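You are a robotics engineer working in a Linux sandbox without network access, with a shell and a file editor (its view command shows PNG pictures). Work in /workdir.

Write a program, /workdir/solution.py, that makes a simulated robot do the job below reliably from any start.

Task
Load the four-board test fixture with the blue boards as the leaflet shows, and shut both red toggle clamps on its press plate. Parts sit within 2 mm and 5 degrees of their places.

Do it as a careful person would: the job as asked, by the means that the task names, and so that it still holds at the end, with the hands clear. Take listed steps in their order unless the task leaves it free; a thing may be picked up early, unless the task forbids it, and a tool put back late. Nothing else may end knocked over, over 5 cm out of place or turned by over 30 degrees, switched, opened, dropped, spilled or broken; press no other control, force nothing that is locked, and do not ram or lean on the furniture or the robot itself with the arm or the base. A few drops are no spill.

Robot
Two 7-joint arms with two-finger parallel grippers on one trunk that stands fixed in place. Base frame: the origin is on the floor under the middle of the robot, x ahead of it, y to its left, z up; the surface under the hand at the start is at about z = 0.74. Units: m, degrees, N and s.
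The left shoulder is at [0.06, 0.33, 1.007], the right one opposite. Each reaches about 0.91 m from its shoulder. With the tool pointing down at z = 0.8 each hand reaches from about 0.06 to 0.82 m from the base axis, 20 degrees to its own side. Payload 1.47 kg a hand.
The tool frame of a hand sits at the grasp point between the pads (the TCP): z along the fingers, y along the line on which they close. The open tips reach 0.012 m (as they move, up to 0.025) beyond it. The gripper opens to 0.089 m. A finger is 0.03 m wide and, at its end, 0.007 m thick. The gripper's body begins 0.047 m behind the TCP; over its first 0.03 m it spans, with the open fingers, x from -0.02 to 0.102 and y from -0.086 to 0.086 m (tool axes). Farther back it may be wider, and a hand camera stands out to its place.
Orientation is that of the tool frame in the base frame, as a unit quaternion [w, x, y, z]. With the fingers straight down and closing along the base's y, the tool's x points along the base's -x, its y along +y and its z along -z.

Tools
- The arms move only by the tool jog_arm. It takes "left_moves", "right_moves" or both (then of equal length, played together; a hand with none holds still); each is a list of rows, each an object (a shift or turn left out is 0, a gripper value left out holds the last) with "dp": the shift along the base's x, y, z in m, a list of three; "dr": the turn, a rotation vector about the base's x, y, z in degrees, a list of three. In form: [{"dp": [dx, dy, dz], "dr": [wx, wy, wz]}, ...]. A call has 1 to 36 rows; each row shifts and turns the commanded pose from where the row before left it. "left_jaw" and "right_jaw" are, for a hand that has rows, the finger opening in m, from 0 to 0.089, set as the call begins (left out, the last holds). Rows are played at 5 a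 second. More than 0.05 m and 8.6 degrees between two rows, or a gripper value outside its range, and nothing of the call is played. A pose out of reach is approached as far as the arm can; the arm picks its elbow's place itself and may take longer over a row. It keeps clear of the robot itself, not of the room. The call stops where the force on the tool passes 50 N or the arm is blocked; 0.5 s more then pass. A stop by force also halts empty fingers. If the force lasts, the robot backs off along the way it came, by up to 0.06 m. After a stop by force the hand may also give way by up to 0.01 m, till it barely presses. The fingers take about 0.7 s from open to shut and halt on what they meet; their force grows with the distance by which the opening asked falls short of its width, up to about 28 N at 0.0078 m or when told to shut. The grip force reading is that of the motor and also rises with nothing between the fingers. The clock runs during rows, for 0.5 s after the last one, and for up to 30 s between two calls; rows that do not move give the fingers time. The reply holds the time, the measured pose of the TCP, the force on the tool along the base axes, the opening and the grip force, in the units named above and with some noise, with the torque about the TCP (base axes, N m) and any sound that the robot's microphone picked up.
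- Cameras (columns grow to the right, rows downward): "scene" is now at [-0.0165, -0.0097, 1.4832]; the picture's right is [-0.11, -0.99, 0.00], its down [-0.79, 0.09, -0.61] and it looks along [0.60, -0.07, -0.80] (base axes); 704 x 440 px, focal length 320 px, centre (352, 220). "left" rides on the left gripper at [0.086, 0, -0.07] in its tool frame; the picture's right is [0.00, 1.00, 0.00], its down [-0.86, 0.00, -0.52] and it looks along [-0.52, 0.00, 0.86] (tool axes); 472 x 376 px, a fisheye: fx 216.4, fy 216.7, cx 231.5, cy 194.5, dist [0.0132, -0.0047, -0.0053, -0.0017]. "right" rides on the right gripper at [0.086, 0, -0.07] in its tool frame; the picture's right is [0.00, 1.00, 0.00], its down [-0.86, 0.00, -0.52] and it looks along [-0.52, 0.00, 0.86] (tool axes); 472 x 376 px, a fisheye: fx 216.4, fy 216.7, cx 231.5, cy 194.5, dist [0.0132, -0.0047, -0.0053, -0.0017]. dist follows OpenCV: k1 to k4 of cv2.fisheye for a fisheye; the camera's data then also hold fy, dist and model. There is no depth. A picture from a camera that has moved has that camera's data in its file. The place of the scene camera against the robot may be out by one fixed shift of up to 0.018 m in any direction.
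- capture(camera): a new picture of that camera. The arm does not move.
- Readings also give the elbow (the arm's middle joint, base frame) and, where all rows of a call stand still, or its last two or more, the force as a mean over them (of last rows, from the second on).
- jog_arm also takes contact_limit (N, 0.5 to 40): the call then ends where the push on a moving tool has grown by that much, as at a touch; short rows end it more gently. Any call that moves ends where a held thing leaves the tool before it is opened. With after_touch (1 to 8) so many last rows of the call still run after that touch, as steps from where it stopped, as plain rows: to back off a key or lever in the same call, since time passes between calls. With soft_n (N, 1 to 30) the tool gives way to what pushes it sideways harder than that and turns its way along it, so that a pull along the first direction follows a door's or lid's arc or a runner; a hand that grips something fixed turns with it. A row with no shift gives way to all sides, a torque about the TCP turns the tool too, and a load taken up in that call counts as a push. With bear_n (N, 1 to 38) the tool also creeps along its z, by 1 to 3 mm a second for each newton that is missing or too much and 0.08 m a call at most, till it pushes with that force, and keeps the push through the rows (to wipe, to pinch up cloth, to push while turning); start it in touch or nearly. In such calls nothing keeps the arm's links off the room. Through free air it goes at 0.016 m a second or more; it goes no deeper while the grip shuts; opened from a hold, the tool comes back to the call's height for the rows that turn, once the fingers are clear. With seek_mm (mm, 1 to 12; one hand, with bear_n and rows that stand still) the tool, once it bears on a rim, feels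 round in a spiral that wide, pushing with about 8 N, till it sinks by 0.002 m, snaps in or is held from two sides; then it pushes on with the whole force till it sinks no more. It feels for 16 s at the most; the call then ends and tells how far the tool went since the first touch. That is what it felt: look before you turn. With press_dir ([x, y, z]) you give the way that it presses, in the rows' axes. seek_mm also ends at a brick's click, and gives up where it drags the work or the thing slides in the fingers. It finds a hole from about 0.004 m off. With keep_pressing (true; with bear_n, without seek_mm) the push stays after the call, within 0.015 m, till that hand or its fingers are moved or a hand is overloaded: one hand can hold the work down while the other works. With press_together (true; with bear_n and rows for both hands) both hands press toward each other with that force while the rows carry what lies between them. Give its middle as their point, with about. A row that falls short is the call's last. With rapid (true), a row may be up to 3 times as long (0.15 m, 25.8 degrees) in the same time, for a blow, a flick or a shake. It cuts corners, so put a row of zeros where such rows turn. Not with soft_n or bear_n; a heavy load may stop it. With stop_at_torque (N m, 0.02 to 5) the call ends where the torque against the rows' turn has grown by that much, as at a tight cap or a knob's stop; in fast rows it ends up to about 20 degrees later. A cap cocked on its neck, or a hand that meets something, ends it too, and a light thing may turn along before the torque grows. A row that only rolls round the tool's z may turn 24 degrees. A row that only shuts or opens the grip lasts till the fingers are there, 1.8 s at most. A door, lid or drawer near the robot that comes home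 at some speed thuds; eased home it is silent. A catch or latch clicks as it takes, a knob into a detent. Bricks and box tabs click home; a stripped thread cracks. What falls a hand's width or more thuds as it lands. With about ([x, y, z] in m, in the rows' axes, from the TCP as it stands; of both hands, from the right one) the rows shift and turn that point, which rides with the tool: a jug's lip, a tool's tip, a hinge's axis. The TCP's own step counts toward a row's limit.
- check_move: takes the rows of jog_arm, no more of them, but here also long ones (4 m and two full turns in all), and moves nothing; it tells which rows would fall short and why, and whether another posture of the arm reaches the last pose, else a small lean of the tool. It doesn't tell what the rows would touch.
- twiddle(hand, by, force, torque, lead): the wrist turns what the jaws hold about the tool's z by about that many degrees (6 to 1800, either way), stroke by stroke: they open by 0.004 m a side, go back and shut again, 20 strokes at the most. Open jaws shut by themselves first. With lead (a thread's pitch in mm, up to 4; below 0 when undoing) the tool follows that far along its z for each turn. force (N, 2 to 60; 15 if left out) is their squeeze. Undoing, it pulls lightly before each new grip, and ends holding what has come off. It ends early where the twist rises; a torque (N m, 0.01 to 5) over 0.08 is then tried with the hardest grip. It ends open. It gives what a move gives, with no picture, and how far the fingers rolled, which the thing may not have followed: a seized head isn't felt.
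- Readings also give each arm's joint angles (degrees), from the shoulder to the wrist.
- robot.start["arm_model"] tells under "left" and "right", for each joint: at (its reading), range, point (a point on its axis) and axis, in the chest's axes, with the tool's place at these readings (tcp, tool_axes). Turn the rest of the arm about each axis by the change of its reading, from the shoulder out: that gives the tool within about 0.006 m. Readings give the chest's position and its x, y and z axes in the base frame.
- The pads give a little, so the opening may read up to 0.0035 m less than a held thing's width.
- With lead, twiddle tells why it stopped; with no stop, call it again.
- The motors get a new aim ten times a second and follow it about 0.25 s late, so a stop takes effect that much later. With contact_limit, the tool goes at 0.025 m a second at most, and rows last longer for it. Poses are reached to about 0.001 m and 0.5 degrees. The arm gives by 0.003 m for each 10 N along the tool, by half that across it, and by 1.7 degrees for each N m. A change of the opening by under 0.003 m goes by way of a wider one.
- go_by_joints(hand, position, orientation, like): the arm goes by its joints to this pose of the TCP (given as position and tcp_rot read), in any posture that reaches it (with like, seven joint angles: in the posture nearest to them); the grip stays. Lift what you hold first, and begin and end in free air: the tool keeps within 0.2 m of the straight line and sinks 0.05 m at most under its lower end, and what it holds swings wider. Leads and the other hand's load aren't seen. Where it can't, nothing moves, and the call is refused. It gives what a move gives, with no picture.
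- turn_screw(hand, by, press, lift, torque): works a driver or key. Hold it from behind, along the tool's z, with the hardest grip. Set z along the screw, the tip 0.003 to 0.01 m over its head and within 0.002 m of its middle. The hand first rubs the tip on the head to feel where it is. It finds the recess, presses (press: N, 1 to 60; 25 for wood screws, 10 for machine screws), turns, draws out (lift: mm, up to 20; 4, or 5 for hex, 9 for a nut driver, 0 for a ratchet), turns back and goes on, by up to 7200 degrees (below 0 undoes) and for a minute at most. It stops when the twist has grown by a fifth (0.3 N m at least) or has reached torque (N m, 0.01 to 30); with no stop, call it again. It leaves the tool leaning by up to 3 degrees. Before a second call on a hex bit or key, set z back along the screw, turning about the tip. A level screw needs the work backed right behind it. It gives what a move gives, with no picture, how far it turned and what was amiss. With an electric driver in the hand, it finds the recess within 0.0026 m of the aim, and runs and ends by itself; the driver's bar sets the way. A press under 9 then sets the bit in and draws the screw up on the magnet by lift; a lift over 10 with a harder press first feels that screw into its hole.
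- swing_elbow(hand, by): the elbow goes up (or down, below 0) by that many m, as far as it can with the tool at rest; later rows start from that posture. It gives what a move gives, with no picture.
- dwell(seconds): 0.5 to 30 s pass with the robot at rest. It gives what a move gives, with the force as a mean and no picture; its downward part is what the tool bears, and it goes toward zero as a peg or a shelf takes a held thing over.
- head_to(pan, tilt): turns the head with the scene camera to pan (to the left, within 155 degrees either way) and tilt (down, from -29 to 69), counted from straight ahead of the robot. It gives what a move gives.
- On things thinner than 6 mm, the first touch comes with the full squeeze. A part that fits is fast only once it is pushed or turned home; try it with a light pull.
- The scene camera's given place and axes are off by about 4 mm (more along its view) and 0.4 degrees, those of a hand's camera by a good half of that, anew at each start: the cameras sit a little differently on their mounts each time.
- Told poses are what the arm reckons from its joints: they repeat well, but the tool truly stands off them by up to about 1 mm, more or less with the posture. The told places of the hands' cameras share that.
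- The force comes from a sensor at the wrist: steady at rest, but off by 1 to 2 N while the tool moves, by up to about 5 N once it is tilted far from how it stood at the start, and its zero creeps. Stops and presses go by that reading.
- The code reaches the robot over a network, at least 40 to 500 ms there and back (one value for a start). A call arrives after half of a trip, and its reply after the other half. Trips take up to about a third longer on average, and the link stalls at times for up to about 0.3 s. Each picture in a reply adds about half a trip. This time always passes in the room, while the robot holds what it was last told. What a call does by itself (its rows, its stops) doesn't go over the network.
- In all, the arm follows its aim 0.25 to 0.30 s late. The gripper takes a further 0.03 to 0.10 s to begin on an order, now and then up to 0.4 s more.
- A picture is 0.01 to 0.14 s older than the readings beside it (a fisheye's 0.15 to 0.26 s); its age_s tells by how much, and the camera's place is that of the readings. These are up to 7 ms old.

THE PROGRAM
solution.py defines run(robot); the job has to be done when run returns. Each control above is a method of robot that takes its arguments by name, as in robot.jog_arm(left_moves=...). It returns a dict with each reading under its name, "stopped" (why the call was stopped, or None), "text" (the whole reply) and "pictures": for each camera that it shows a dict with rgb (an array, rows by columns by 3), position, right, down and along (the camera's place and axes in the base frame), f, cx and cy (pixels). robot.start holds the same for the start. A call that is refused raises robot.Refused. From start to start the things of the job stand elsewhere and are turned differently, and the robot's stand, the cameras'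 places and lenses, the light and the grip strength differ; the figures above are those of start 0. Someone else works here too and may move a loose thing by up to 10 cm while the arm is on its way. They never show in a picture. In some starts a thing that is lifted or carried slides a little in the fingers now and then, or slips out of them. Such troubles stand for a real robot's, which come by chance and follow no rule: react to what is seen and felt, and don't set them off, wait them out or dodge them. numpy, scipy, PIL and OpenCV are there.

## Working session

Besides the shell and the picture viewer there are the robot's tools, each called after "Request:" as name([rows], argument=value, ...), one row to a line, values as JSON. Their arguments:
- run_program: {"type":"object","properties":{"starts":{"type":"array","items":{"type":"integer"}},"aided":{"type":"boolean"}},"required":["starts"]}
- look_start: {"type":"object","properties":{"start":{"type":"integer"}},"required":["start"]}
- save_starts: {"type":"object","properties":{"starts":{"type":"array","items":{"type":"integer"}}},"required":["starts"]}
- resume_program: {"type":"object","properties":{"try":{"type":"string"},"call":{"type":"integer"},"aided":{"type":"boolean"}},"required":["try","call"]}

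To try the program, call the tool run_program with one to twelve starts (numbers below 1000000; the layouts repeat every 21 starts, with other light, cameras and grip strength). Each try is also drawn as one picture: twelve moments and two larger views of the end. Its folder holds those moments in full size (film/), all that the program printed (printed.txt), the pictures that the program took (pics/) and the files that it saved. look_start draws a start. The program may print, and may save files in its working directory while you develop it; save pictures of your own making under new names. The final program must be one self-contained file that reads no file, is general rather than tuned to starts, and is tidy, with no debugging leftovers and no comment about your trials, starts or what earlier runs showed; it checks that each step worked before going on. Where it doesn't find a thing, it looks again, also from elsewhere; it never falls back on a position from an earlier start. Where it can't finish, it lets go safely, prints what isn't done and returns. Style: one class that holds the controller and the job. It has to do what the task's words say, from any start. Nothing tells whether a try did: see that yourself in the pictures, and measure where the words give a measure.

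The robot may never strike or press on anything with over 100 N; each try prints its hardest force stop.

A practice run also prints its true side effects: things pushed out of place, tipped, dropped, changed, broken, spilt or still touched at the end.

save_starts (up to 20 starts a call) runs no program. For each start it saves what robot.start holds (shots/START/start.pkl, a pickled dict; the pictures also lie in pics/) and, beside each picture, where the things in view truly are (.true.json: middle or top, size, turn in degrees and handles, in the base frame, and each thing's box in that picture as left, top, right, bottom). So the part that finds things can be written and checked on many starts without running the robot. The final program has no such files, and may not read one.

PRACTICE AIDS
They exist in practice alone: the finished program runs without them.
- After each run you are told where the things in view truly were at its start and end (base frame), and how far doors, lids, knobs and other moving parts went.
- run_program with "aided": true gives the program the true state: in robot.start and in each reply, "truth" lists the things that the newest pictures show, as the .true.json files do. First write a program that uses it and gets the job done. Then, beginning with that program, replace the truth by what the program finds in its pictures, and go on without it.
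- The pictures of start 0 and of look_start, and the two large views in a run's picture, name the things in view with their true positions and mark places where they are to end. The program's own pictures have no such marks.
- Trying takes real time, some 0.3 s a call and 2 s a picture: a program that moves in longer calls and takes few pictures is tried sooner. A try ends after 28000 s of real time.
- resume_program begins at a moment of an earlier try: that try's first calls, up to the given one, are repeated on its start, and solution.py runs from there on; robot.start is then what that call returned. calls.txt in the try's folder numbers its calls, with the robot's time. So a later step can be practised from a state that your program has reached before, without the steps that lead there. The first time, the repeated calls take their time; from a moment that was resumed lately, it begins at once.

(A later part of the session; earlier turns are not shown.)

```bash
cd /workdir; sed -n 331,640p src/f_job.py
```

```text
    def spot(self, view, models=(BOARD, NEST, PLATE, HOLDER)):
        """Notes the parts of these kinds that the view shows lying flat on the bench and that were not known."""
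        for model in models:
            for place in self.leads(model, view, 0)[:8] if len(self.known(model)) < model.count else ():
                taken = [body for thing in self.known(model) for body in placed(thing.frame, model.bulk)]
                taken += [] if model is BOARD else placed(self.fixture, STATION[1:]) + self.bulks()
                if len(self.known(model)) < model.count and not under(place, taken, 0.006):
                    self.accept(model, settle(model, [shift(*place) @ turn('z', a) for a in model.turns], [view], 0.024,
                                              LOOSE if model is BOARD else LYING, self.screens(),
                                              besides=[thing.frame for thing in self.known(model)]))

    def spot_tumbled(self, view, model, near):
        """Notes a part of this kind that the view shows near this place, however it lies."""
        spots = [spot for spot in self.leads(model, view, 0) if np.linalg.norm(spot[:2] - near[:2]) < 0.2]
        screens = self.clamps() + placed(self.fixture, [box(0.158, 0.083, (-FIXTURE_HEIGHT, -0.002))])
        for spot in spots[:2]:
            if len(self.known(model)) < model.count:
                self.accept(model, settle_tumbled(model, spot, view, screens, [t.frame for t in self.known(model)]))

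    def search(self, model):
        """Looks for the missing parts of this kind: where they were last, where the head sees some, then all over."""
        last = [np.r_[thing.frame[:2, 3], BENCH_HEIGHT + 0.02] for thing in self.lost if thing.model is model][-1:]

        def places():
            yield from last * 2
            self.use(None)
            yield from self.leads(model, self.capture('scene'), 0)[:4]
            yield from apply(self.fixture, [(x, y, -FIXTURE_HEIGHT) for x, y in ROUND_THE_BENCH])

        views = []
        for place in places() if len(self.known(model)) < model.count else ():
            view = self.look_at(place, 0.26, unlike=views[-1:])
            if view:
                views.append(view)
                self.spot(view)
                if last or len(views) > 4:
                    self.spot_tumbled(view, model, place)
            if len(self.known(model)) == model.count:
                break

    def ground(self, points):
        """The points of the bench or of the fixture's top that lie under these."""
        beside = (np.abs(apply(inverse(self.fixture), points)[..., :2]) > BODY[1][:2] - 0.003).any(-1)
        return points * (1, 1, 0) + np.multiply.outer(self.fixture[2, 3] - FIXTURE_HEIGHT * beside, UP)

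    def post_holes(self):
        """The poses of a post in the holder's sockets and in the bushes."""
        return ([holder.frame @ socket for holder in self.known(HOLDER) for socket in SOCKETS]
                + [self.fixture @ seat for seat in POST.seats])

    def examine_post(self, guesses):
        """Looks from close by for a post at about these poses, and notes it if it is there."""
        middle = post_middle(guesses[0])
        thing = SimpleNamespace(model=POST, frame=guesses[0], seat=None)
        self.things.append(thing)
        try:
            views = self.look_round(middle, CLOSE_UP, 45 - lean(guesses[0]) / 3.6)
        finally:
            self.things.pop()
        guesses = guesses + [hole for hole in self.post_holes() if gap(hole, guesses[0])[0] < 0.03]
        guesses += [frame @ END_FOR_END for frame in guesses if lean(frame) > 45]
        found = views and settle(POST, guesses, views, 0.014, FALLEN, self.screens(), 6, (4, 3, 3, 2, 2, 1.5),
                                 [post.frame for post in self.known(POST)])
        if not found or found.quality < 0.3 or found.count < 30:
            return
        middle, way = post_middle(found.frame), found.frame[:3, 2]
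        holes = [k for k, hole in enumerate(self.post_holes()) if np.linalg.norm(post_middle(hole) - middle) < 0.004]
        if lean(found.frame) < 10:
            self.note(POST, self.post_holes()[holes[0]] if holes else shift(*self.ground(middle)))
            self.things[-1].seat = holes[0] - len(SOCKETS) if holes and holes[0] >= len(SOCKETS) else None
        elif abs(way[2]) < 0.12 and middle[2] - self.ground(middle)[2] < 0.011:
            self.note(POST, post_along(self.ground(middle) + 0.005 * UP, unit(way * (1, 1, 0))))
        else:
            self.note(POST, found.frame)

    def search_post(self):
        """Looks for a post that fell: where the scene has changed since the survey, and in the empty holes."""
        pairs, last = [], [thing.frame for thing in self.lost if thing.model is POST][-1]
        self.use('right')
        for before in self.references:
            if self.way(self.hand, self.tool(), before.told @ inverse(CAMERA), WIDE):
                self.travel(before.told @ inverse(CAMERA), WIDE)
                pairs.append((before, self.capture()))
        if not pairs:
            return
        posts = [post.frame for post in self.known(POST)]
        holes = [hole for hole in self.post_holes() if all(gap(hole, post)[0] > 0.008 for post in posts)]
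        fits = [fit(POST, hole, [after for _, after in pairs], FIXED, (2, 1.5), self.screens()) for hole in holes]
        explained = [body for frame in posts + self.post_holes()[:2] for body in placed(frame, POST.bulk, 0.0025)]
        leads = post_leads(pairs, post_middle(last), self.ground, self.screens(), explained)
        leads = [hole for hole, found in zip(holes, fits) if found.quality > 0.4] + leads
        for _ in range(3):
            if leads and len(self.known(POST)) == len(posts):
                near = [np.linalg.norm(post_middle(lead) - post_middle(leads[0])) < 0.03 for lead in leads]
                guesses = [lead for lead, close in zip(leads, near) if close]
                self.examine_post(guesses[:20] + [lead for lead in guesses[20:] if lean(lead) < 1][:1])
                leads = [lead for lead, close in zip(leads, near) if not close]

    # ---- checking the parts

    def measure(self, thing, view, freedom, radius, changes=(np.eye(4),)):
        """The thing's pose in the view, near where it is thought to be; None if it does not show there."""
        guesses = [thing.frame @ change for change in changes]
        found = settle(thing.model, guesses, [view], radius, freedom, self.screens(thing))
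        return found.frame if found.quality > 0.5 and found.count > 20 else None

    def seats_in(self, model, view):
        """The seats for this kind of part as the view shows them, else as last seen; the boards' go with the nest."""
        base = self.known(NEST)[0] if model is BOARD else SimpleNamespace(model=FIXTURE, frame=self.fixture)
        found = settle(base.model, [base.frame], [view], 0.003, FIXED, self.screens(base))
        return [(found if found.quality > 0.5 and found.count > 40 else base).frame @ seat for seat in model.seats]

    def check_seat(self, thing, view):
        """Measures the thing and notes the seat in which it sits, if any; False if the view does not tell."""
        frame = self.measure(thing, view, IN_HAND, 0.005)
        if frame is None:
            return False
        fits = [np.less(gap(frame, seat), (0.0018, 2.5)).all() for seat in self.seats_in(thing.model, view)]
        thing.frame, thing.seat = frame, fits.index(True) if any(fits) else None
        return True

    def confirm_seats(self, things):
        """Looks at the things from up to three sides till each is seen in a seat; one that never shows is lost."""
        views, seen = [], []
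        while things and len(views) < 3:
            views.append(self.look_at(self.fixture[:3, 3], 0.21, unlike=views))
            if views[-1] is None:
                raise RuntimeError('there is no place from which to look at the fixture')
            seen += [thing for thing in things if self.check_seat(thing, views[-1])]
            things = [thing for thing in things if thing.seat is None or all(thing is not other for other in seen)]
        for thing in things:
            if all(thing is not other for other in seen):
                self.lose(thing)

    def inspect(self):
        """Checks anew what is in the fixture; a press plate that lies on it amiss is laid aside first."""
        for plate in filter(self.on_fixture, self.known(PLATE)):
            if gap(plate.frame, self.fixture @ PLATE.seats[0])[0] < 0.006:
                self.confirm_seats([plate])
            if plate.seat is None and self.known(PLATE):
                self.shift_to(plate, self.free_spots(plate)[:60:4])
        if not self.lost and not any(map(self.on_fixture, self.known(PLATE))):
            self.confirm_seats([thing for thing in self.known(NEST) + self.known(BOARD) if any(
                gap(thing.frame, self.fixture @ seat)[0] < 0.005 for seat in thing.model.seats)])
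        self.inspected = not self.lost

    # ---- planning a grasp

    def holds(self, hand, model, frames, offsets, usable=True):
        """The tool's poses for each pose, grasp and spin of the part, and what each costs the arm over the offsets."""
        tools = np.array([[[frame @ spin @ grasp.tool for spin in model.spins] for grasp in model.grasps]
                          for frame in frames])
        flat = tools.reshape(-1, 4, 4)
        slant = np.degrees(np.arccos(np.clip(-flat[:, 2, 2], -1, 1)))
        tips = [[(x * 0.015, y * (grasp.opening / 2 + 0.007), finger_reach(grasp.opening), 1) for x in SIDES for y in SIDES]
                for grasp in model.grasps]
        above = np.einsum('fgsk,gtk->fgst', tools[..., 2, :], tips).min(3) > self.fixture[2, 3] - FIXTURE_HEIGHT
        strain = np.where((slant < 66) & (above & usable).ravel(), 0, np.inf)
        for offset in (np.zeros(3), *offsets):
            able = np.isfinite(strain)
            if able.any():
                further = solve(self.arm(hand), shift(*self.fixture[:3, :3] @ offset) @ flat[able])[1]
                strain[able] = np.maximum(strain[able], further)
        return tools, (strain + (slant / 50) ** 2).reshape(tools.shape[:3])

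    def plan(self, thing, goals, entry):
        """The best hand and grasp for taking the thing to one of the goals; None if there is none."""
        model, options, best = thing.model, [], None
        for hand in HANDS:
            room = self.room(hand, thing)
            takes, take_cost = self.holds(hand, model, [thing.frame], [HOVER * UP])
            gives, give_cost = self.holds(hand, model, goals, entry, np.isfinite(take_cost.min(2, keepdims=True)))
            costs = take_cost.min(2) + give_cost.min(2) + [grasp.cost for grasp in model.grasps] + 0.4 * (hand != self.hand)
            options += [SimpleNamespace(cost=costs[g, k], hand=hand, room=room, goal=g, thing=thing, grasp=model.grasps[k],
                                        takes=(takes[0, k], take_cost[0, k]), gives=(gives[g, k], give_cost[g, k]))
                        for g, k in np.argwhere(np.isfinite(costs))]
        for option in sorted(options, key=lambda option: option.cost):
            if best and option.cost >= best.cost:
                break
            self.detail(option, thing, entry)
            if (option.cost < (best.cost if best else np.inf)
                    and self.way(option.hand, option.exit[-1], option.before, option.grasp.width, thing, option.in_hand)
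                    and self.way(option.hand, self.tool(option.hand), option.above, option.grasp.opening)):
                best = option
        return best

    def detail(self, option, thing, entry):
        """Chooses an option's poses at both ends, and adds to its cost for coming near other things."""
        model, body, room = thing.model, gripper(option.grasp.opening), option.room
        steps = [shift(*self.fixture[:3, :3] @ offset) for offset in entry]

        def easiest(tools, strains, steps):
            spares = [min(clearance(step @ tool, body, room) for step in steps) if np.isfinite(strain) else 0
                      for tool, strain in zip(tools, strains)]
            costs = strains - strains.min() + [tightness(spare) for spare in spares]
            option.cost += costs.min()
            return tools[costs.argmin()]

        option.take = easiest(*option.takes, [shift(), shift(z=HOVER / 2)] if model is POST else [shift()])
        option.give = easiest(*option.gives, [shift(), *steps])
        option.before, option.in_hand = steps[0] @ option.give, inverse(option.grasp.tool)
        option.cost += (gap(self.tool(option.hand), option.take)[1] + gap(option.take, option.give)[1]) / 400
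        if not np.isfinite(option.cost):
            return
        x, y, _ = apply(inverse(self.fixture), thing.frame[:3, 3])
        between_clamps = (model is NEST or model is PLATE) and abs(x) < 0.02 and y > -0.085
        if between_clamps or (model is POST and lean(thing.frame) < 45):
            way = UP
        else:
            way, spare = way_out(option.take, gripper(option.grasp.opening, placed(option.in_hand, model.bulk)), room, HOVER)
            option.cost += min(tightness(spare), 3) + 0.3 * np.linalg.norm(way[:2])
        option.cost += tightness(way_out(option.take, body, room, HOVER, [way])[1])
        option.above = shift(*way * HOVER) @ option.take
        option.exit = [option.above]
        if between_clamps:
            front, over = (self.fixture @ model.seats[0] @ shift(*offset) for offset in model.entry)
            raised = shift(z=max(0, over[2, 3] - thing.frame[2, 3]) / 2) @ thing.frame
            option.exit = [frame @ inverse(option.in_hand) for frame in (raised, over @ shift(y=min(y, 0)), front)]
            option.cost += solve(self.arm(option.hand), option.exit)[1].max()

    # ---- picking and placing

    def relocate(self, thing):
        """Measures a loose thing anew from close by."""
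        view = self.capture()
        frame = self.measure(thing, view, LOOSE, 0.01, [turn('z', a) for a in (-4, 0, 4, 176, 180, 184)])
        if frame is None:
            self.lose(thing)
            self.spot(view, [thing.model])
            raise RuntimeError(f'the {thing.model.name} is no longer where it was')
        lowest = underside(frame, solid(thing.model.bulk))
        thing.frame = shift(z=max(0, self.fixture[2, 3] - FIXTURE_HEIGHT - lowest)) @ frame

    def pick(self, plan):
        """Goes over the thing and takes it up; False if it lies too differently for the plan."""
        thing, name = plan.thing, plan.thing.model.name
        thing.frame = plan.take @ plan.in_hand
        self.use(plan.hand)
        self.travel(plan.above, plan.grasp.opening)
        if thing.model is not POST:
            self.relocate(thing)
        take = thing.frame @ inverse(plan.in_hand)
        above = take @ inverse(plan.take) @ plan.above
        if (gap(take, plan.take)[0] > 0.012 or gap(take, plan.take)[1] > 8
                or clearance(take, gripper(plan.grasp.opening), self.room(self.hand, thing)) < 0.0005):
            return False
        if self.move(blend(take, above, 0.75), take, step=0.005, contact_limit=6):
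            if gap(self.tool(), take)[0] > 0.004:
                self.move(above)
                raise RuntimeError(f'the fingers met something on the way to the {name}')
            self.move(shift(z=0.0015) @ self.tool())
        self.set_jaw(0)
        if not -0.0045 < self.width() - plan.grasp.width < 0.0025:
            self.set_jaw(plan.grasp.opening)
            self.move(above)
            self.lose(thing)
            raise RuntimeError(f'the fingers missed the {name}')
        thing.in_hand = inverse(self.tool()) @ thing.frame
        thing.in_hand[1, 3] = plan.in_hand[1, 3]
        thing.grasp, thing.seat, self.held = plan.grasp, None, thing
        way_off = [above] if len(plan.exit) == 1 else [tool @ plan.in_hand @ inverse(thing.in_hand) for tool in plan.exit]
        if self.move(*way_off, step=0.005, contact_limit=20):
            self.move(take, step=0.005, contact_limit=8)
            self.release()
            raise RuntimeError(f'the {name} is stuck')
        if thing.model is POST and lean(thing.frame) > 45 and plan.grasp.width < POST_LENGTH:
            self.look_at_post_end()
        return True

    def look_at_held(self):
        """A picture, and from it how the held thing sits in the fingers, in which it may have slid and swung."""
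        thing, view = self.held, self.capture()
        if thing.model is not POST:
            changes = [inverse(thing.frame) @ shift(z=-sag) @ self.tool() @ turn('y', swing) @ thing.in_hand
                       for sag in (0, 0.005, 0.01, 0.015) for swing in (-6, 0, 6)]
            frame = self.measure(thing, view, IN_HAND, 0.005, changes)
            if frame is not None:
                thing.frame, thing.in_hand = frame, inverse(self.tool()) @ frame
        return view

    def look_at_post_end(self):
        """Sees how a post that was taken up lying sits in the fingers, and which of its ends shows."""
        thing, view = self.held, self.capture()
        pinch = shift(z=apply(inverse(thing.in_hand), finger_reach(0) * UP)[2])
        guesses = [thing.frame @ pinch @ turn('x', skew) @ inverse(pinch) @ shift(z=slide)
                   for skew in range(-6, 7, 2) for slide in np.linspace(-0.012, 0.012, 17)]
        best = max((settle(POST, [guess @ flip for guess in guesses], [view], 1e-4, PINCHED, (), 4, (3, 2, 2, 1.5))
                    for flip in (shift(), END_FOR_END)), key=lambda found: found.count)
        if best.quality > 0.55:
            thing.frame, thing.in_hand = best.frame, inverse(self.tool()) @ best.frame

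    def aim(self, seat):
        """The pose of the held thing's seat, measured along with the thing in one picture."""
        return self.tool_for(self.seats_in(self.held.model, self.look_at_held())[seat]) @ self.held.in_hand

    def tool_for(self, goal):
        """The tool's pose that brings the held thing to this pose; a post may stand turned any way."""
        if self.held.model is POST:
            goal = goal @ turn('z', heading(inverse(goal) @ self.tool() @ self.held.in_hand))
        return goal @ inverse(self.held.in_hand)

    def lower(self, goal):
        """Lowers the held thing to the goal; whether it went home."""
        thing = self.held
        step, force = (0.0012, 8) if thing.model is POST else (0.003, 6)
        self.move(self.tool_for(goal @ shift(z=-0.0007)), step=step, contact_limit=force)
        self.look_at_held()
        short = thing.frame[2, 3] - goal[2, 3]
        if thing.model is POST:
```

```bash
cd /workdir; sed -n 641,910p src/f_job.py; cat dev/debug.py dev/log.sh
```

```text
            return short < 0.005 or self.held_by_bush()
        return short < (0.0045 if thing.model is BOARD else 0.0025)

    def held_by_bush(self):
        """Whether the post is held from the side: if it has slid in the fingers, it is home early."""
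        down = self.tool()
        raised = shift(z=0.003) @ down
        self.move(raised)
        inside = self.move(raised @ shift(y=0.004), step=0.001, contact_limit=4)
        self.move(raised, *[down] * bool(inside), step=0.003)
        return bool(inside)

    def place(self, plan, seat):
        """Lines the held thing up over its seat, lowers it home, lets go and checks how it sits."""
        thing, model = plan.thing, plan.thing.model
        self.travel(plan.before @ plan.in_hand @ inverse(thing.in_hand))
        goal = self.aim(seat)
        outside, over = (self.tool_for(goal @ shift(*offset)) for offset in model.entry)
        home = False
        if not self.move(outside, over, step=0.005, contact_limit=8):
            for trial in TRIALS:
                goal = self.aim(seat) @ trial
                over = self.tool_for(goal @ shift(*model.entry[-1]))
                self.move(over, step=0.005, contact_limit=8)
                home = self.lower(goal)
                if home:
                    break
                self.move(over, step=0.01)
        if not home:
            self.move(outside, step=0.01)
            raise RuntimeError(f'the {model.name} does not go home')
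        self.release()
        if model is POST:
            thing.frame, thing.seat = self.fixture @ model.seats[seat], seat
            if fit(POST, thing.frame, [self.capture()], FIXED, (2, 1.5), self.screens(thing)).quality < 0.45:
                self.lose(thing)
                raise RuntimeError('the guide post was not seen in its bush')
        elif not self.check_seat(thing, self.capture()) or thing.seat is None:
            raise RuntimeError(f'the {model.name} was not seen to sit right')

    def release(self):
        """Opens the fingers a little and lifts them off."""
        thing, self.held = self.held, None
        thing.frame = self.tool() @ thing.in_hand
        self.set_jaw(thing.grasp.opening)
        way = way_out(self.tool(), gripper(thing.grasp.opening), self.room(self.hand, thing), HOVER)[0]
        self.move(shift(*way * HOVER) @ self.aims[self.hand], step=0.015)

    def free_spots(self, thing):
        """Poses on the bench where the thing would lie clear of everything, the nearest first."""
        room = solid(placed(self.fixture, STATION[1:]) + self.clamps() + self.bulks(thing))
        body = solid(placed(shift(), thing.model.bulk, 0.025), wire=True)
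        rest = min(thing.model.rests, key=lambda rest: abs(lean(rest) - lean(thing.frame)))
        spots = [self.fixture @ shift(x, y, -FIXTURE_HEIGHT) @ turn('z', angle) @ rest
                 for x in np.arange(-0.48, 0.43, 0.06) for y in np.arange(-0.3, 0.01, 0.06) for angle in range(0, 360, 45)]
        spots.sort(key=lambda spot: gap(spot, thing.frame)[0] + gap(spot, thing.frame)[1] / 1500)
        return [spot for spot in spots if clearance(spot, body, room) > 0]

    def lay(self, spot):
        """Lays the held thing on this spot of the bench."""
        self.travel(shift(z=0.025) @ spot @ inverse(self.held.in_hand))
        self.look_at_held()
        self.move(self.tool_for(shift(z=-0.001) @ spot), step=0.003, contact_limit=5)
        self.release()

    def put_down(self):
        """Lays the held thing on the nearest free spot that the hand can reach, else on what is under it."""
        thing, body = self.held, gripper(self.held.grasp.opening)
        thing.frame, room = self.tool() @ thing.in_hand, self.room(self.hand)
        for spot in self.free_spots(thing)[:200]:
            tool = self.tool_for(spot)
            if (np.isfinite(solve(self.arm(), [tool])[1][0]) and clearance(tool, body, room) > 0.002
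                    and self.way(self.hand, self.tool(), shift(z=0.025) @ tool, self.width(), thing, thing.in_hand)):
                return self.lay(tool @ thing.in_hand)
        self.move(shift(z=BENCH_HEIGHT - thing.frame[2, 3]) @ self.tool(), step=0.005, contact_limit=5)
        return self.release()

    def shift_to(self, thing, spots):
        """Moves the thing to one of these spots on the bench."""
        for _ in range(3):
            plan = self.plan(thing, spots, [(0, 0, 0.025)]) if spots else None
            if plan is None:
                break
            if self.pick(plan):
                return self.lay(plan.give @ plan.in_hand)
        self.lose(thing)
        raise RuntimeError(f'there is no way to grasp the {thing.model.name}')

    def shift_nearer(self, thing, goals):
        """Lays a thing that no single grasp can bring to its seat on a spot from where one can."""
        was, spots = thing.frame, []
        for spot in self.free_spots(thing)[:400:3]:
            thing.frame = spot
            onward = self.plan(thing, goals, thing.model.entry)
            if onward:
                spots.append((onward.cost, spot))
            if len(spots) == 24:
                break
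        thing.frame = was
        self.shift_to(thing, [spot for cost, spot in spots if cost < min(cost for cost, _ in spots) + 1.2])

    def install(self, model):
        """Brings one more part of this kind to a free seat; one that lies on the fixture goes first."""
        free = [k for k in range(len(model.seats)) if all(thing.seat != k for thing in self.known(model))]
        free = free[:1] if model is POST else free
        goals = [self.fixture @ model.seats[k] for k in free]
        loose = [thing for thing in self.known(model) if thing.seat is None]
        loose = list(filter(self.on_fixture, loose)) or loose
        if not loose:
            raise RuntimeError(f'no {model.name} was found')
        for _ in range(3):
            plans = [plan for plan in (self.plan(thing, goals, model.entry) for thing in loose) if plan]
            if not plans:
                return self.shift_nearer(loose[0], goals)
            plan = min(plans, key=lambda plan: plan.cost)
            if self.pick(plan):
                return self.place(plan, free[plan.goal])
            loose = [plan.thing]
        raise RuntimeError(f'the {model.name} cannot be grasped')

    # ---- the clamps

    def lever_angle(self, side, view):
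        """How far open the view shows the clamp's lever; None if it does not show."""
        fits = [fit(LEVER, self.fixture @ lever_frame(side, angle), [view], (0.001, 0.001, 0.001, 1, 8, 0.01))
                for angle in range(0, 70, 6)]
        best = max(fits, key=lambda found: found.count)
        return self.swing_of(side, best.frame) if best.count >= 12 else None

    def swing_of(self, side, frame):
        """The angle of a lever whose grip is at this pose."""
        x, _, z = apply(inverse(self.fixture @ lever_frame(side, 0)) @ frame, 0.068 * UP)
        return np.degrees(np.arctan2(x, z))

    def arc(self, side, grasp, first, last, step=2.5):
        """The tool's poses as it swings a lever from one angle to another."""
        angles = np.linspace(first, last, int(abs(last - first) / step) + 2)
        return [self.fixture @ lever_frame(side, angle) @ grasp.tool for angle in angles]

    def plan_lever(self, side):
        options = []
        for hand in HANDS:
            room = self.room(hand, lever=side)
            for grasp in LEVER.grasps:
                ends = self.arc(side, grasp, self.levers[side], -4, 90)
                strain = solve(self.arm(hand), ends + [tool @ shift(z=-HOVER) for tool in ends])[1].max()
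                cost = strain + tightness(clearance(ends[0], gripper(grasp.opening), room))
                options.append((cost + sum((180 - lean(tool)) ** 2 for tool in ends) / 4000, hand, grasp, ends[0]))
        for cost, hand, grasp, take in sorted(options, key=lambda option: option[0]):
            if np.isfinite(cost) and self.way(hand, self.tool(hand), take @ shift(z=-HOVER), grasp.opening):
                return hand, grasp
        raise RuntimeError('a clamp is out of reach')

    def shut(self, side):
        """Takes the clamp's lever between the fingers and swings it upright, till it clicks and is at its stop."""
        hand, grasp = self.plan_lever(side)
        self.use(hand)
        take, *swing = self.arc(side, grasp, self.levers[side], min(self.levers[side], 8))
        self.travel(take @ shift(z=-HOVER), grasp.opening)
        self.heard, reached = '', None
        if not self.move(take, step=0.005, contact_limit=6):
            self.set_jaw(0)
            if abs(self.width() - grasp.width) < 0.004 and not self.play(swing, contact_limit=30):
                for force in (12, 25):
                    self.play(self.arc(side, grasp, self.swing_of(side, self.aims[hand] @ inverse(grasp.tool)), -12, 1.5),
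                              contact_limit=force)
                    reached = self.swing_of(side, self.tool() @ inverse(grasp.tool))
                    if 'click' in self.heard:
                        break
                self.move(self.arc(side, grasp, reached + 1, reached + 1)[0])
            self.set_jaw(grasp.opening)
        self.move(self.aims[hand] @ shift(z=-HOVER), step=0.015)
        seen = self.lever_angle(side, self.capture())
        print('lever', reached, seen, self.heard)
        if reached is None or not ('click' in self.heard or reached < -3):
            self.levers[side] = max(1, next(angle for angle in (reached, seen, self.levers[side]) if angle is not None))
            raise RuntimeError('a clamp did not shut')
        self.levers[side] = 0

    # ---- the job

    def survey(self):
        """Parks both hands, finds the fixture, and learns how each hand's camera sits."""
        self.use(None)
        if self.fixture is None:
            for hand in HANDS:
                self.reset_posture(hand)
            self.find_leaflet([self.find_fixture()])
        for hand, models in (('left', [NEST]), ('right', [HOLDER, PLATE, BOARD])):
            if hand not in self.fixture_by:
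                self.overviews[hand] = self.calibrate(hand)
                self.find_leaflet(self.overviews[hand])
                for view in self.overviews[hand]:
                    self.spot(view)
                for model in models:
                    self.search(model)

    def survey_posts(self):
        """Measures the posts in their holder from three sides; the pictures later show where one has fallen."""
        holder = self.known(HOLDER)[0]
        views = self.look_round(blend(holder.frame, self.fixture @ POST.seats[1], 0.35)[:3, 3], 0.24, 35, ['right'])
        found = views and settle(HOLDER, [holder.frame], views, 0.012, STANDING, self.clamps())
        if not found or found.quality < 0.5:
            self.things = [thing for thing in self.things if thing.model not in (HOLDER, POST)]
            raise RuntimeError('the post holder does not show clearly')
        holder.frame = found.frame
        for post, socket in zip(self.known(POST), SOCKETS):
            post.frame = fit(POST, holder.frame @ socket, views, UPRIGHT, blockers=self.screens(post)).frame
        self.references = views + self.overviews['right']

    def unfinished(self):
        """The kinds of parts that are not all in their seats, in the leaflet's order."""
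        return [model for model in PARTS if sum(thing.seat is not None for thing in self.known(model)) < model.count]

    def step(self):
        """Does the next thing that is to be done; False if nothing is left."""
        model = next(iter(self.unfinished()), None)
        missing = next((model for model in PARTS if len(self.known(model)) < model.count), None)
        if self.held:
            self.put_down()
        elif len(self.fixture_by) < len(HANDS):
            self.survey()
        elif self.known(HOLDER) and not self.references:
            self.survey_posts()
        elif missing:
            if missing is POST and self.known(HOLDER):
                self.search_post()
            else:
                self.search(HOLDER if missing is POST else missing)
            if len(self.known(missing)) < missing.count:
                raise RuntimeError(f'a {missing.name} was not found')
        elif not self.inspected:
            self.inspect()
        elif model:
            self.install(model)
            self.inspected = model is not BOARD or self.unfinished()[0] is BOARD
        elif any(self.levers.values()):
            self.shut(max(SIDES, key=lambda side: (self.levers[side] > 0, HANDS[side > 0] == self.hand)))
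        else:
            self.use(None)
            return False
        return True

    def run(self):
        for _ in range(MOST_TROUBLES):
            try:
                while self.step():
                    pass
                return print('The fixture is loaded and both clamps are shut.')
            except RuntimeError as trouble:
                print(f'Trouble: {trouble}.')
                self.inspected = self.fixture is None or not self.unfinished()
        return self.give_up()

    def give_up(self):
        try:
            if self.held:
                self.put_down()
            self.use(None)
        except RuntimeError as trouble:
            print(f'Trouble: {trouble}.')
        left = [f'{model.name} not in place' for model in self.unfinished()]
        left += [f'{HANDS[side > 0]} clamp not shut' for side, angle in self.levers.items() if angle]
        print('Not done:', '; '.join(left or ['hands not parked']))


def run(robot):
    FixtureLoader(robot).run()


# ================================================================== development hooks
import pickle as _pk, time as _tm, traceback as _tb
np.set_printoptions(precision=4, suppress=True, linewidth=200)
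_fit, _settle = fit, settle
_L = SimpleNamespace(n=0, calls=0, quiet=0, fits=[], file=open('log.txt', 'w'))
_print = print


def log(*a):
    _print(*a, file=_L.file, flush=True)


def print(*a):
    log(*a)
    _print(f'#{_L.calls}', *a)



def _show(f):
    return f'{np.round(f[:3, 3] * 1e3, 1)} yaw {heading(f):.2f} lean {lean(f):.2f}'


def _note(model, found, views, blockers, before):
    ns = [getattr(v, 'n', -1) for v in views]
    d = inverse(before) @ found.frame
    log(f'      fit {model.name} v{ns} q{found.quality:.2f} n{found.count} {_show(found.frame)} moved {np.round(d[:3, 3] * 1e3, 1)} {np.round(rotation_between(np.eye(4), d), 1)}')
    _L.fits.append((model.name, ns, found.frame, found.quality, list(blockers)))


def fit(model, frame, views, freedom, reaches=(4, 3, 2, 1.5), blockers=(), mount_freedom=None):
    found = _fit(model, frame, views, freedom, reaches, blockers, mount_freedom)
    if not _L.quiet and model is not LEVER:
        _note(model, found, views, blockers, frame)
        if mount_freedom:
            log('      mount', np.round(found.mount[:3, 3] * 1e3, 2), np.round(rotation_between(np.eye(4), found.mount), 2))
    return found


def settle(model, guesses, views, radius, freedom, blockers=(), *a, **k):
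    _L.quiet += 1
    found = _settle(model, guesses, views, radius, freedom, blockers, *a, **k)
    _L.quiet -= 1
    _note(model, found, views, blockers, min(guesses, key=lambda g: gap(g, found.frame)[1]))
    return found


class Debug(FixtureLoader):
    def call(self, control, **a):
        reply = super().call(control, **a)
        _L.calls += 1
        if control != 'capture':
            h = self.hand or a.get('hand', 'left')
            rows = a.get(h + '_moves', [])
            opts = {k: v for k, v in a.items() if 'moves' not in k and k not in ('position', 'orientation', 'like')}
            log(f"  #{_L.calls} t{reply['time']:.1f} {control[:3]} {h[0]} r{len(rows)} {opts} -> {np.round(np.array(reply[h + '_position']) * 1e3, 1)} w{reply[h + '_grip_width'] * 1e3:.1f} F{reply[h + '_contact_force']} j{np.round(reply[h + '_joint angles']).astype(int)}"
                  + (f" STOP {reply['stopped']}" if reply['stopped'] else '')
                  + ''.join(f' {k}={v}' for k, v in reply.items() if k not in self.robot.start and k not in ('stopped', 'truth') and not any(w in k for w in ('torque', 'mean force', 'allow'))))
        return reply

    def play(self, poses, jaw=None, **k):
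        r = super().play(poses, jaw, **k)
        if not r:
            log(f'      off {np.round((self.tool()[:3, 3] - poses[-1][:3, 3]) * 1e3, 1)} {np.round(rotation_between(poses[-1], self.tool()), 1)}')
        return r

    def view_of(self, camera, picture):
        view = super().view_of(camera, picture)
        _L.n += 1
        view.n = _L.n
        log(f'  #{_L.calls} picture v{view.n} {camera}')
        _pk.dump(dict(picture=picture, camera=camera, mount=self.mounts[camera], blockers=view.blockers, tool=self.tool(camera) if camera != 'scene' else None,
                      truth=self.readings.get('truth'), held=self.held and (self.held.model.name, self.held.in_hand), fixture=self.fixture, things=[(t.model.name, t.frame, t.seat) for t in self.things]), open(f'v{view.n:03d}.pkl', 'wb'))
        return view

    def plan(self, thing, goals, entry):
        t = _tm.process_time()
        p = super().plan(thing, goals, entry)
        log(f'    plan {thing.model.name} at {_show(thing.frame)}:', p and f'{p.hand} cost {p.cost:.2f} lean {180 - lean(p.take):.0f}/{180 - lean(p.give):.0f} w {p.grasp.width} goal {p.goal}', f'{_tm.process_time() - t:.1f}s')
        return p


def _name(x):
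    x = getattr(x, 'thing', x); x = getattr(x, 'model', x)
    return getattr(x, 'name', x if isinstance(x, (str, int)) else '')


def _traced(name):
    def method(self, *a, **k):
        log(f'== {name}', *[_name(x) for x in a[:1]], f'(call {_L.calls})')
        return getattr(FixtureLoader, name)(self, *a, **k)
    setattr(Debug, name, method)


for _n in ('calibrate', 'search', 'pick', 'place', 'release', 'shut', 'install', 'put_down', 'lay', 'shift_nearer', 'shift_to', 'inspect', 'held_by_bush', 'search_post', 'examine_post', 'look_at_post_end'):
    if hasattr(FixtureLoader, _n):
        _traced(_n)


def run(robot):
    try:
        Debug(robot).run()
    except Exception:
        print(_tb.format_exc())
    _pk.dump(_L.fits, open('fits.pkl', 'wb'))
    print('cpu', _tm.process_time())
#!/bin/bash
# log.sh RUN [from] [to]
sed 's/ \(left\|right\) joints allow.*//; s/ left_mean force.*//; s/STOP stopped in row \([0-9]*\) ([a-z]* hand): /STOP r\1 /' $(ls /workdir/runs/$1*/log.txt /workdir/runs/$1*/printed.txt 2>/dev/null | head -1) | grep -v '^      off' | grep -v '    plan' | awk -v a=${2:-0} -v b=${3:-9999} '/^  #[0-9]+/{n=substr($1,2)+0} n>=a&&n<=b' | sed 's/ j\[[-0-9 ]*\]//; s/  */ /g' | cut -c1-${W:-150}
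```

```bash
cd /workdir; ls runs | tail -14; for d in runs/016*; do echo "=== $d"; awk '/== place press plate/{p=1} /== shut/{p=0} p' $d/log.txt | grep -E 'fit|picture' | cut -c1-130 | sed 's/  */ /g' | grep -v picture; done
```

```text
015_start52
015_start53
015_start55
015_start57
016_start64
016_start72
016_start73
016_start77
016_start79
016_start80
016_start82
016_start83
016_start86
016_start95
=== runs/016_start64
 fit press plate v[50] q0.79 n144 [527.7 -0.4 821.3] yaw -90.11 lean 0.07 moved [-0.2 0.8 -0.4] [ 0.1 -0.1 -0. ]
 fit fixture v[50] q0.65 n35 [637.4 -1. 782. ] yaw -90.31 lean 0.03 moved [ 1.1 -0.8 -0. ] [-0. 0. -0.3]
 fit press plate v[51] q0.61 n110 [638.3 -0.3 821.8] yaw -90.11 lean 0.11 moved [-0.2 -0.2 0.4] [-0.1 -0. -0. ]
 fit fixture v[51] q0.00 n0 [638.2 1.6 782. ] yaw -90.04 lean 0.00 moved [-1.5 -0. 0. ] [0. 0. 0.]
 fit press plate v[52] q0.68 n117 [638.5 -0.3 787.2] yaw -90.15 lean 0.15 moved [ 0. -0.1 0.1] [-0.1 0.1 0. ]
 fit press plate v[53] q0.83 n178 [638.4 -0.3 787. ] yaw -90.23 lean 0.22 moved [ 0.1 -0.2 -0.2] [-0. -0.2 -0.1]
 fit fixture v[53] q1.00 n18 [638.5 -0.5 782. ] yaw -90.08 lean 0.00 moved [ 0.6 0.3 -0. ] [ 0. 0. -0.]
=== runs/016_start72
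 fit press plate v[57] q0.74 n131 [578.9 -97.2 823.5] yaw -90.84 lean 0.57 moved [-1. 0. 0.4] [ 0.4 -0.3 -0.2]
 fit fixture v[57] q0.26 n12 [ 687.5 -101.9 782. ] yaw -90.48 lean 0.00 moved [ 1.5 -1.5 0. ] [ 0. -0. -0.]
 fit press plate v[58] q0.70 n124 [689. -98.4 822. ] yaw -90.33 lean 0.19 moved [-0.1 0.2 -0.4] [ 0.1 0.1 -0.1]
 fit fixture v[58] q0.00 n0 [690.5 -97.4 782. ] yaw -90.48 lean 0.00 moved [-3. 1.5 0. ] [0. 0. 0.]
 fit press plate v[59] q0.68 n116 [688.7 -99. 787.5] yaw -90.37 lean 0.14 moved [ 0.2 -0.4 -0. ] [-0.1 -0.1 -0. ]
 fit press plate v[60] q0.76 n175 [689.1 -99.3 787. ] yaw -90.37 lean 0.37 moved [ 0.4 0.5 -0.5] [ 0.2 -0.1 0. ]
 fit fixture v[60] q0.00 n0 [ 689. -101.9 782. ] yaw -90.48 lean 0.00 moved [ 1.5 0. -0. ] [0. 0. 0.]
=== runs/016_start73
 fit press plate v[55] q0.65 n114 [527.6 99.8 822.1] yaw -89.57 lean 0.14 moved [ 0.1 -0.2 -0.1] [-0. 0.1 -0. ]
 fit fixture v[55] q0.35 n16 [636.8 100.6 782.2] yaw -89.87 lean 0.01 moved [ 0.4 -0.9 0.2] [-0. -0. 0.]
 fit press plate v[56] q0.65 n116 [638.1 100.1 821.6] yaw -90.06 lean 0.14 moved [-0.5 -0.4 -0.1] [-0. 0.1 -0. ]
 fit fixture v[56] q0.00 n0 [637.7 98.1 782. ] yaw -89.88 lean 0.00 moved [ 3. -0. 0.] [0. 0. 0.]
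 fit press plate v[57] q0.64 n107 [638.9 100.1 786.7] yaw -90.05 lean 0.12 moved [ 0.9 0.4 -0.3] [ 0.1 -0.1 -0.1]
 fit press plate v[58] q0.89 n213 [639. 100.1 786.8] yaw -90.14 lean 0.16 moved [0. 0.2 0.1] [ 0.1 -0.1 -0.1]
 fit fixture v[58] q0.83 n10 [637.6 101.5 781.9] yaw -89.90 lean 0.01 moved [-0.5 -0.1 -0.1] [ 0. 0. -0.]
=== runs/016_start77
 fit press plate v[56] q0.57 n89 [577.8 49. 821.2] yaw -89.29 lean 0.34 moved [-0.1 0.1 -0.2] [-0.1 0.3 0.3]
 fit fixture v[56] q0.22 n9 [684.4 47.8 782. ] yaw -89.83 lean 0.00 moved [ 3.3 -2.5 -0. ] [-0. -0. -0.1]
 fit press plate v[57] q0.69 n107 [686.1 50.9 821. ] yaw -89.78 lean 0.18 moved [ 0. -0.1 -0.5] [ 0.1 -0.2 -0. ]
 fit fixture v[57] q0.00 n0 [683.9 48.1 782. ] yaw -89.74 lean 0.00 moved [ 3. -3. 0.] [0. 0. 0.]
 fit press plate v[58] q0.62 n92 [686.6 50.6 787.3] yaw -89.64 lean 0.19 moved [0.2 0.1 0.6] [-0. 0. 0.1]
 fit press plate v[59] q0.74 n163 [686.3 50.7 787.3] yaw -89.68 lean 0.23 moved [-0.1 -0.2 -0. ] [-0. -0.2 -0. ]
 fit fixture v[59] q0.00 n0 [683.9 48.1 782. ] yaw -89.74 lean 0.00 moved [ 3. -3. 0.] [0. 0. 0.]
=== runs/016_start79
 fit press plate v[55] q0.77 n135 [528.7 99. 820.2] yaw -89.07 lean 0.35 moved [ 0.4 0.8 -0.7] [ 0.1 -0.3 0.3]
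 fit fixture v[55] q0.45 n30 [638.2 100.6 782.1] yaw -89.94 lean 0.01 moved [ 0.4 -0.2 0.1] [-0. 0. 0.]
 fit press plate v[56] q0.67 n117 [637.8 101.1 821.3] yaw -89.85 lean 0.31 moved [-0.5 -0.4 -0.3] [-0.1 0. -0.1]
 fit fixture v[56] q1.00 n16 [638.4 100.8 781.9] yaw -89.89 lean 0.01 moved [ 0.2 0.1 -0.1] [ 0. -0. 0.1]
 fit press plate v[57] q0.67 n111 [639.1 101.3 786.6] yaw -89.80 lean 0.31 moved [0.1 0.1 0.2] [-0. 0.4 0.1]
 fit press plate v[58] q0.77 n161 [639.1 101.4 786.7] yaw -89.80 lean 0.18 moved [-0.1 -0. 0.2] [ 0. -0.5 -0. ]
 fit fixture v[58] q1.00 n24 [638.4 100.9 782. ] yaw -89.93 lean 0.01 moved [ 0.1 0.1 -0. ] [ 0. -0. 0.]
=== runs/016_start80
 fit press plate v[48] q0.77 n140 [577.3 -98.3 822.4] yaw -90.02 lean 0.09 moved [-0.9 0.2 0.6] [ 0.1 -0.1 0.1]
 fit fixture v[48] q0.93 n54 [688.3 -99.4 782.3] yaw -90.09 lean 0.02 moved [0.1 0.6 0.3] [ 0. 0. -0.1]
 fit press plate v[49] q0.70 n125 [ 688.2 -100. 822.4] yaw -90.07 lean 0.25 moved [ 0.2 -0.6 0. ] [ 0. -0.2 -0.1]
 fit fixture v[49] q0.00 n0 [687.6 -96.3 782. ] yaw -90.01 lean 0.00 moved [-3. -0. 0.] [0. 0. 0.]
 fit press plate v[50] q0.75 n129 [688.2 -99.4 787.1] yaw -90.10 lean 0.14 moved [ 0. 0.2 -0.4] [-0.2 0.3 0.1]
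 fit press plate v[51] q0.90 n196 [688.2 -99.4 787. ] yaw -90.15 lean 0.08 moved [ 0.1 0. -0.1] [ 0.1 -0.1 -0.1]
 fit fixture v[51] q0.00 n0 [687.6 -97.8 782. ] yaw -90.01 lean 0.00 moved [-1.5 -0. 0. ] [0. 0. 0.]
=== runs/016_start82
 fit press plate v[59] q0.81 n142 [527.7 99.4 821.1] yaw -90.15 lean 0.31 moved [ 0.4 0. -0.3] [ 0.2 -0.2 0.1]
 fit fixture v[59] q0.92 n58 [638. 100.1 782.1] yaw -89.80 lean 0.01 moved [0.1 0.2 0.1] [-0. -0. 0.]
 fit press plate v[60] q0.73 n126 [638.3 99.6 822.1] yaw -90.20 lean 0.34 moved [0.2 0.3 0.1] [ 0. -0. -0.]
 fit fixture v[60] q0.93 n14 [639.3 100. 782. ] yaw -89.79 lean 0.01 moved [ 0.3 1.5 -0. ] [ 0. -0. 0.]
 fit press plate v[61] q0.85 n143 [637.9 100. 786.7] yaw -89.87 lean 0.26 moved [-0.2 -0.6 -0.3] [-0. 0.2 -0.1]
 fit press plate v[62] q0.88 n192 [638. 99.9 786.7] yaw -89.85 lean 0.22 moved [ 0.1 0.2 -0.1] [ 0. -0.3 0. ]
 fit fixture v[62] q1.00 n25 [638. 100.1 782. ] yaw -89.83 lean 0.01 moved [ 0.1 0.2 -0. ] [0. 0. 0.]
=== runs/016_start83
 fit press plate v[50] q0.80 n136 [578.9 47.9 822.2] yaw -90.54 lean 0.28 moved [ 1.5 0.3 -0.8] [ 0.2 -0.1 -0.2]
 fit fixture v[50] q0.41 n25 [686.5 49.9 782.3] yaw -90.18 lean 0.02 moved [ 0.5 -2. 0.3] [-0. 0. -0.2]
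 fit press plate v[51] q0.76 n131 [689.2 50.3 822.4] yaw -89.98 lean 0.18 moved [-0.7 0.3 -0.1] [-0. 0.1 0.1]
 fit fixture v[51] q0.86 n12 [691.5 50.1 782. ] yaw -89.94 lean 0.00 moved [ 0.2 3. -0. ] [ 0. -0. 0.]
 fit press plate v[52] q0.79 n128 [688.8 49.5 786.9] yaw -90.04 lean 0.20 moved [ 1. -0.3 0.2] [-0.1 -0.3 -0.1]
 fit press plate v[53] q0.79 n169 [688.7 49.9 786.4] yaw -90.07 lean 0.08 moved [-0.4 -0.1 -0.5] [-0.1 0.1 -0. ]
 fit fixture v[53] q1.00 n24 [688.6 50.3 782. ] yaw -89.88 lean 0.01 moved [ 0. 0.1 -0. ] [ 0. -0. 0.1]
=== runs/016_start86
 fit press plate v[51] q0.59 n105 [579.5 -49.1 822.1] yaw -90.12 lean 0.35 moved [-0.7 0.4 -0.3] [ 0. 0.3 -0.2]
 fit fixture v[51] q0.81 n46 [689. -50. 781.8] yaw -90.17 lean 0.03 moved [-0.1 -0.4 -0.2] [-0. 0. -0.]
 fit press plate v[52] q0.66 n116 [689.1 -49.6 821.9] yaw -90.09 lean 0.26 moved [ 0.1 -0.5 -0.5] [-0. -0. -0.1]
 fit fixture v[52] q0.00 n0 [687.9 -48.6 782. ] yaw -90.15 lean 0.00 moved [-1.5 -1.5 -0. ] [0. 0. 0.]
 fit press plate v[53] q0.56 n94 [690.7 -49.7 786.8] yaw -90.11 lean 0.05 moved [-0.1 0.4 0. ] [ 0.1 -0. 0.1]
 fit press plate v[54] q0.83 n193 [690.9 -49.6 786.6] yaw -90.14 lean 0.19 moved [-0.1 0.2 -0.3] [ 0.2 0.1 -0. ]
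 fit fixture v[54] q1.00 n12 [689.2 -50.2 781.9] yaw -90.20 lean 0.02 moved [ 0.1 -0.2 -0.1] [-0. 0. -0.]
=== runs/016_start95
 fit press plate v[49] q0.64 n105 [528.6 48.6 822.6] yaw -89.82 lean 0.33 moved [ 0.5 -0. -0.5] [0.1 0.2 0. ]
 fit fixture v[49] q0.20 n8 [635.7 46.5 782. ] yaw -90.10 lean 0.00 moved [ 3.3 -2.5 0. ] [-0. 0. -0.1]
 fit press plate v[50] q0.68 n110 [638.4 50. 822.3] yaw -89.83 lean 0.36 moved [0.1 0.1 0.2] [-0.1 -0. -0. ]
 fit fixture v[50] q0.00 n0 [635.2 46.8 782. ] yaw -90.02 lean 0.00 moved [ 3. -3. 0.] [0. 0. 0.]
 fit press plate v[51] q0.64 n101 [638.1 49.7 787.1] yaw -89.85 lean 0.08 moved [ 0.2 -0.1 -0.1] [ 0. -0.2 0.1]
 fit press plate v[52] q0.80 n179 [638.7 49.5 786.7] yaw -90.00 lean 0.24 moved [ 0.3 0.6 -0.4] [ 0.3 -0.1 -0.2]
 fit fixture v[52] q0.00 n0 [638.2 48.3 782. ] yaw -90.02 lean 0.00 moved [ 1.5 0. -0. ] [0. 0. 0.]
```

```bash
cd /workdir; awk '/== place press plate/{p=1} /== shut/{p=0} p' runs/016_start86/log.txt | sed 's/ \(left\|right\) joints allow.*//; s/  */ /g' | cut -c1-200; ls runs/016_start86 | head -8; tail -20 runs/016_start86/printed.txt | cut -c1-400; cat dev/lib.py | head -60
```

```text
== place press plate (call 174)
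 #175 t368.8 jog r r36 {} -> [ 568.2 -149.1 888.7] w13.9 F[0.0, -0.7, -3.8] j[ -7 19 28 109 -4 53 112]
 #176 t370.8 jog r r7 {} -> [579.4 -51.2 890.1] w13.9 F[-0.1, -0.3, -3.9] j[ 4 28 27 97 -9 56 123]
 off [-0.1 -0.1 0.4] [0. 0.1 0.2]
 #177 picture v51 right
 fit press plate v[51] q0.59 n105 [579.5 -49.1 822.1] yaw -90.12 lean 0.35 moved [-0.7 0.4 -0.3] [ 0. 0.3 -0.2]
 fit fixture v[51] q0.81 n46 [689. -50. 781.8] yaw -90.17 lean 0.03 moved [-0.1 -0.4 -0.2] [-0. 0. -0.]
 #178 t376.9 jog r r26 {'contact_limit': 8} -> [689.4 -51.1 890.4] w13.9 F[-0.1, -0.2, -4.2] j[ 10 51 23 58 -14 72 119]
 off [0.7 0.6 0.5] [-0.2 0.1 0.1]
 #179 picture v52 right
 fit press plate v[52] q0.66 n116 [689.1 -49.6 821.9] yaw -90.09 lean 0.26 moved [ 0.1 -0.5 -0.5] [-0. -0. -0.1]
 fit fixture v[52] q0.00 n0 [687.9 -48.6 782. ] yaw -90.15 lean 0.00 moved [-1.5 -1.5 -0. ] [0. 0. 0.]
 #180 t378.1 jog r r2 {'contact_limit': 8} -> [690.3 -51.4 891.1] w13.9 F[-0.1, -0.3, -3.9] j[ 10 51 23 57 -14 73 119]
 off [0.7 0.4 0.6] [-0.2 0.2 0.1]
 #181 t381.3 jog r r13 {'contact_limit': 6} -> [690.6 -51.5 855.3] w13.9 F[-0.2, -0.2, -2.7] j[ 10 52 23 61 -14 68 119]
 off [1. 0.3 0.5] [-0. 0.2 -0. ]
 #182 picture v53 right
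 fit press plate v[53] q0.56 n94 [690.7 -49.7 786.8] yaw -90.11 lean 0.05 moved [-0.1 0.4 0. ] [ 0.1 -0. 0.1]
== release (call 182)
 #183 t382.7 jog r r2 {'right_jaw': 0.034} -> [690.6 -51.5 855.3] w34.5 F[0.0, -0.4, 0.2] j[ 10 52 23 61 -14 68 119]
 off [1. 0.3 0.5] [-0. 0.2 -0. ]
 #184 t384.3 jog r r5 {} -> [690.2 -51.6 899.9] w34.5 F[-0.3, -0.3, -0.2] j[ 11 51 22 57 -13 74 119]
 off [0.6 0.2 0.1] [-0. 0.2 -0. ]
 #185 picture v54 right
 fit press plate v[54] q0.83 n193 [690.9 -49.6 786.6] yaw -90.14 lean 0.19 moved [-0.1 0.2 -0.3] [ 0.2 0.1 -0. ]
 fit fixture v[54] q1.00 n12 [689.2 -50.2 781.9] yaw -90.20 lean 0.02 moved [ 0.1 -0.2 -0.1] [-0. 0. -0.]
calls.txt
film
film.png
fits.pkl
log.txt
pics
printed.txt
solution.py
#194 lever -0.4689346656747153 -1.3861279402803373 click
#204 lever -0.20425297612836193 -3.7938893687724997 click
#206 The fixture is loaded and both clamps are shut.
#206 cpu 32.909940139
import sys,pickle,glob,os,time,json; sys.path.insert(0,'/workdir/dev')
for _f in sorted(glob.glob('/workdir/src/*.py')): exec(compile(open(_f).read(),_f,'exec'))
from cam import save,grid
from base import qmat
np.set_printoptions(precision=4,suppress=True,linewidth=170)
def getview(n,hand,mount=np.eye(4)):
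    p=pickle.load(open('runs/'+n+'.pkl','rb')); r=p['reading']
    tool=pose(r[hand+'_position'],qmat(r[hand+'_tcp_rot']))
    v=make_view(p,mount,placed(tool,finger_boxes(r[hand+'_grip_width'])+PALM,0.003)); v.raw=p['rgb']; v.tool=tool; return v
def draw(model,frame,view,sc=3,crop=True,reach=1.5,blockers=(),im=None):
    m=match_edges(model,frame,view,reach,blockers); px=project(view,apply(frame,m.points)); miss=((px-m.pixels)*m.across).sum(1)
    if im is None: im=cv2.resize((255*np.clip(view.rgb*0.5,0,1)**0.8).astype(np.uint8),None,fx=sc,fy=sc,interpolation=cv2.INTER_CUBIC)
    for p,s,d in zip(px,m.strength,miss):
        c=(0,255,0) if s>0.2 and abs(d)<0.8 else (255,255,0) if s>0.2 else (255,0,0)
        cv2.circle(im,tuple(int(round(((a+.5)*sc-.5)*16)) for a in p),14,c,-1,cv2.LINE_AA,4)
    if crop and len(px):
        g=10 if crop is True else crop
        lo=np.maximum((px.min(0)-g)*sc,0).astype(int); hi=((px.max(0)+g)*sc).astype(int); im=im[lo[1]:hi[1],lo[0]:hi[0]]
    return im
def show(f): return f'{np.round(f[:3,3]*1e3,1)} yaw {heading(f):.2f} lean {lean(f):.2f}'
def wire(view,boxes,sc=2,im=None,col=(0,255,255)):
    if im is None: im=cv2.resize((255*np.clip(view.rgb*0.5,0,1)**0.8).astype(np.uint8),None,fx=sc,fy=sc,interpolation=cv2.INTER_CUBIC)
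    for m,h in boxes:
        for i,a in enumerate(CORNERS):
            for b in CORNERS[i+1:]:
                if (a!=b).sum()==1:
                    P=apply(m,(a+np.linspace(0,1,20)[:,None]*(b-a))*h); P=P[apply(inverse(view.frame),P)[:,2]>0.02]
                    if len(P)>1: cv2.polylines(im,[np.clip(((project(view,P)+.5)*sc-.5)*16,-1e6,1e6).astype(np.int32)],False,col,1,cv2.LINE_AA,4)
    return im
def truth(s):
    th={}
    for c in ['scene','left','right']:
        for t in json.load(open(f'/workdir/shots/{s}/pics/000_{c}.true.json'))['things']: th[(t['name'],tuple(t['centre']))]=t
    return list(th.values())
MODELS={m.name:m for m in (FIXTURE,HOLDER,POST,NEST,BOARD,PLATE,LEVER)}
def rv(run,n):
    d=pickle.load(open(glob.glob(f'/workdir/runs/{run}*/v{n:03d}.pkl')[0],'rb'))
    v=make_view(d['picture'],d['mount'],d['blockers']); v.raw=d['picture']['rgb']; v.d=d; v.tool=d['tool']; return v
def rfits(run): return pickle.load(open(glob.glob(f'/workdir/runs/{run}*/fits.pkl')[0],'rb'))
def overlay(run,n,sc=2):
    v=rv(run,n); im=cv2.resize((255*np.clip(v.rgb*0.5,0,1)**0.8).astype(np.uint8),None,fx=sc,fy=sc,interpolation=cv2.INTER_CUBIC)
    for name,ns,fr,q,bl in rfits(run):
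        if ns==[n]: im=draw(MODELS[name],fr,v,sc,False,blockers=bl,im=im)
    cv2.putText(im,str(n),(5,25),0,.8,(255,255,0),2)
    return im
def loader(run,n,start=0,hand=None):
    """A FixtureLoader in the state of saved view n."""
    v=rv(run,n); st=pickle.load(open(f'/workdir/shots/{start}/start.pkl','rb'))
    L=FixtureLoader(SimpleNamespace(start=st)); L.fixture=v.d['fixture']; L.hand=hand or v.d['camera']
    L.things=[SimpleNamespace(model=MODELS[m],frame=f,seat=s) for m,f,s in v.d['things']]
    L.tools={h:PARKING[h] for h in HANDS}
    if v.tool is not None: L.tools[v.d['camera']]=v.tool
    L.tool=lambda hand=None: L.tools[hand or L.hand]
    return L,v
```

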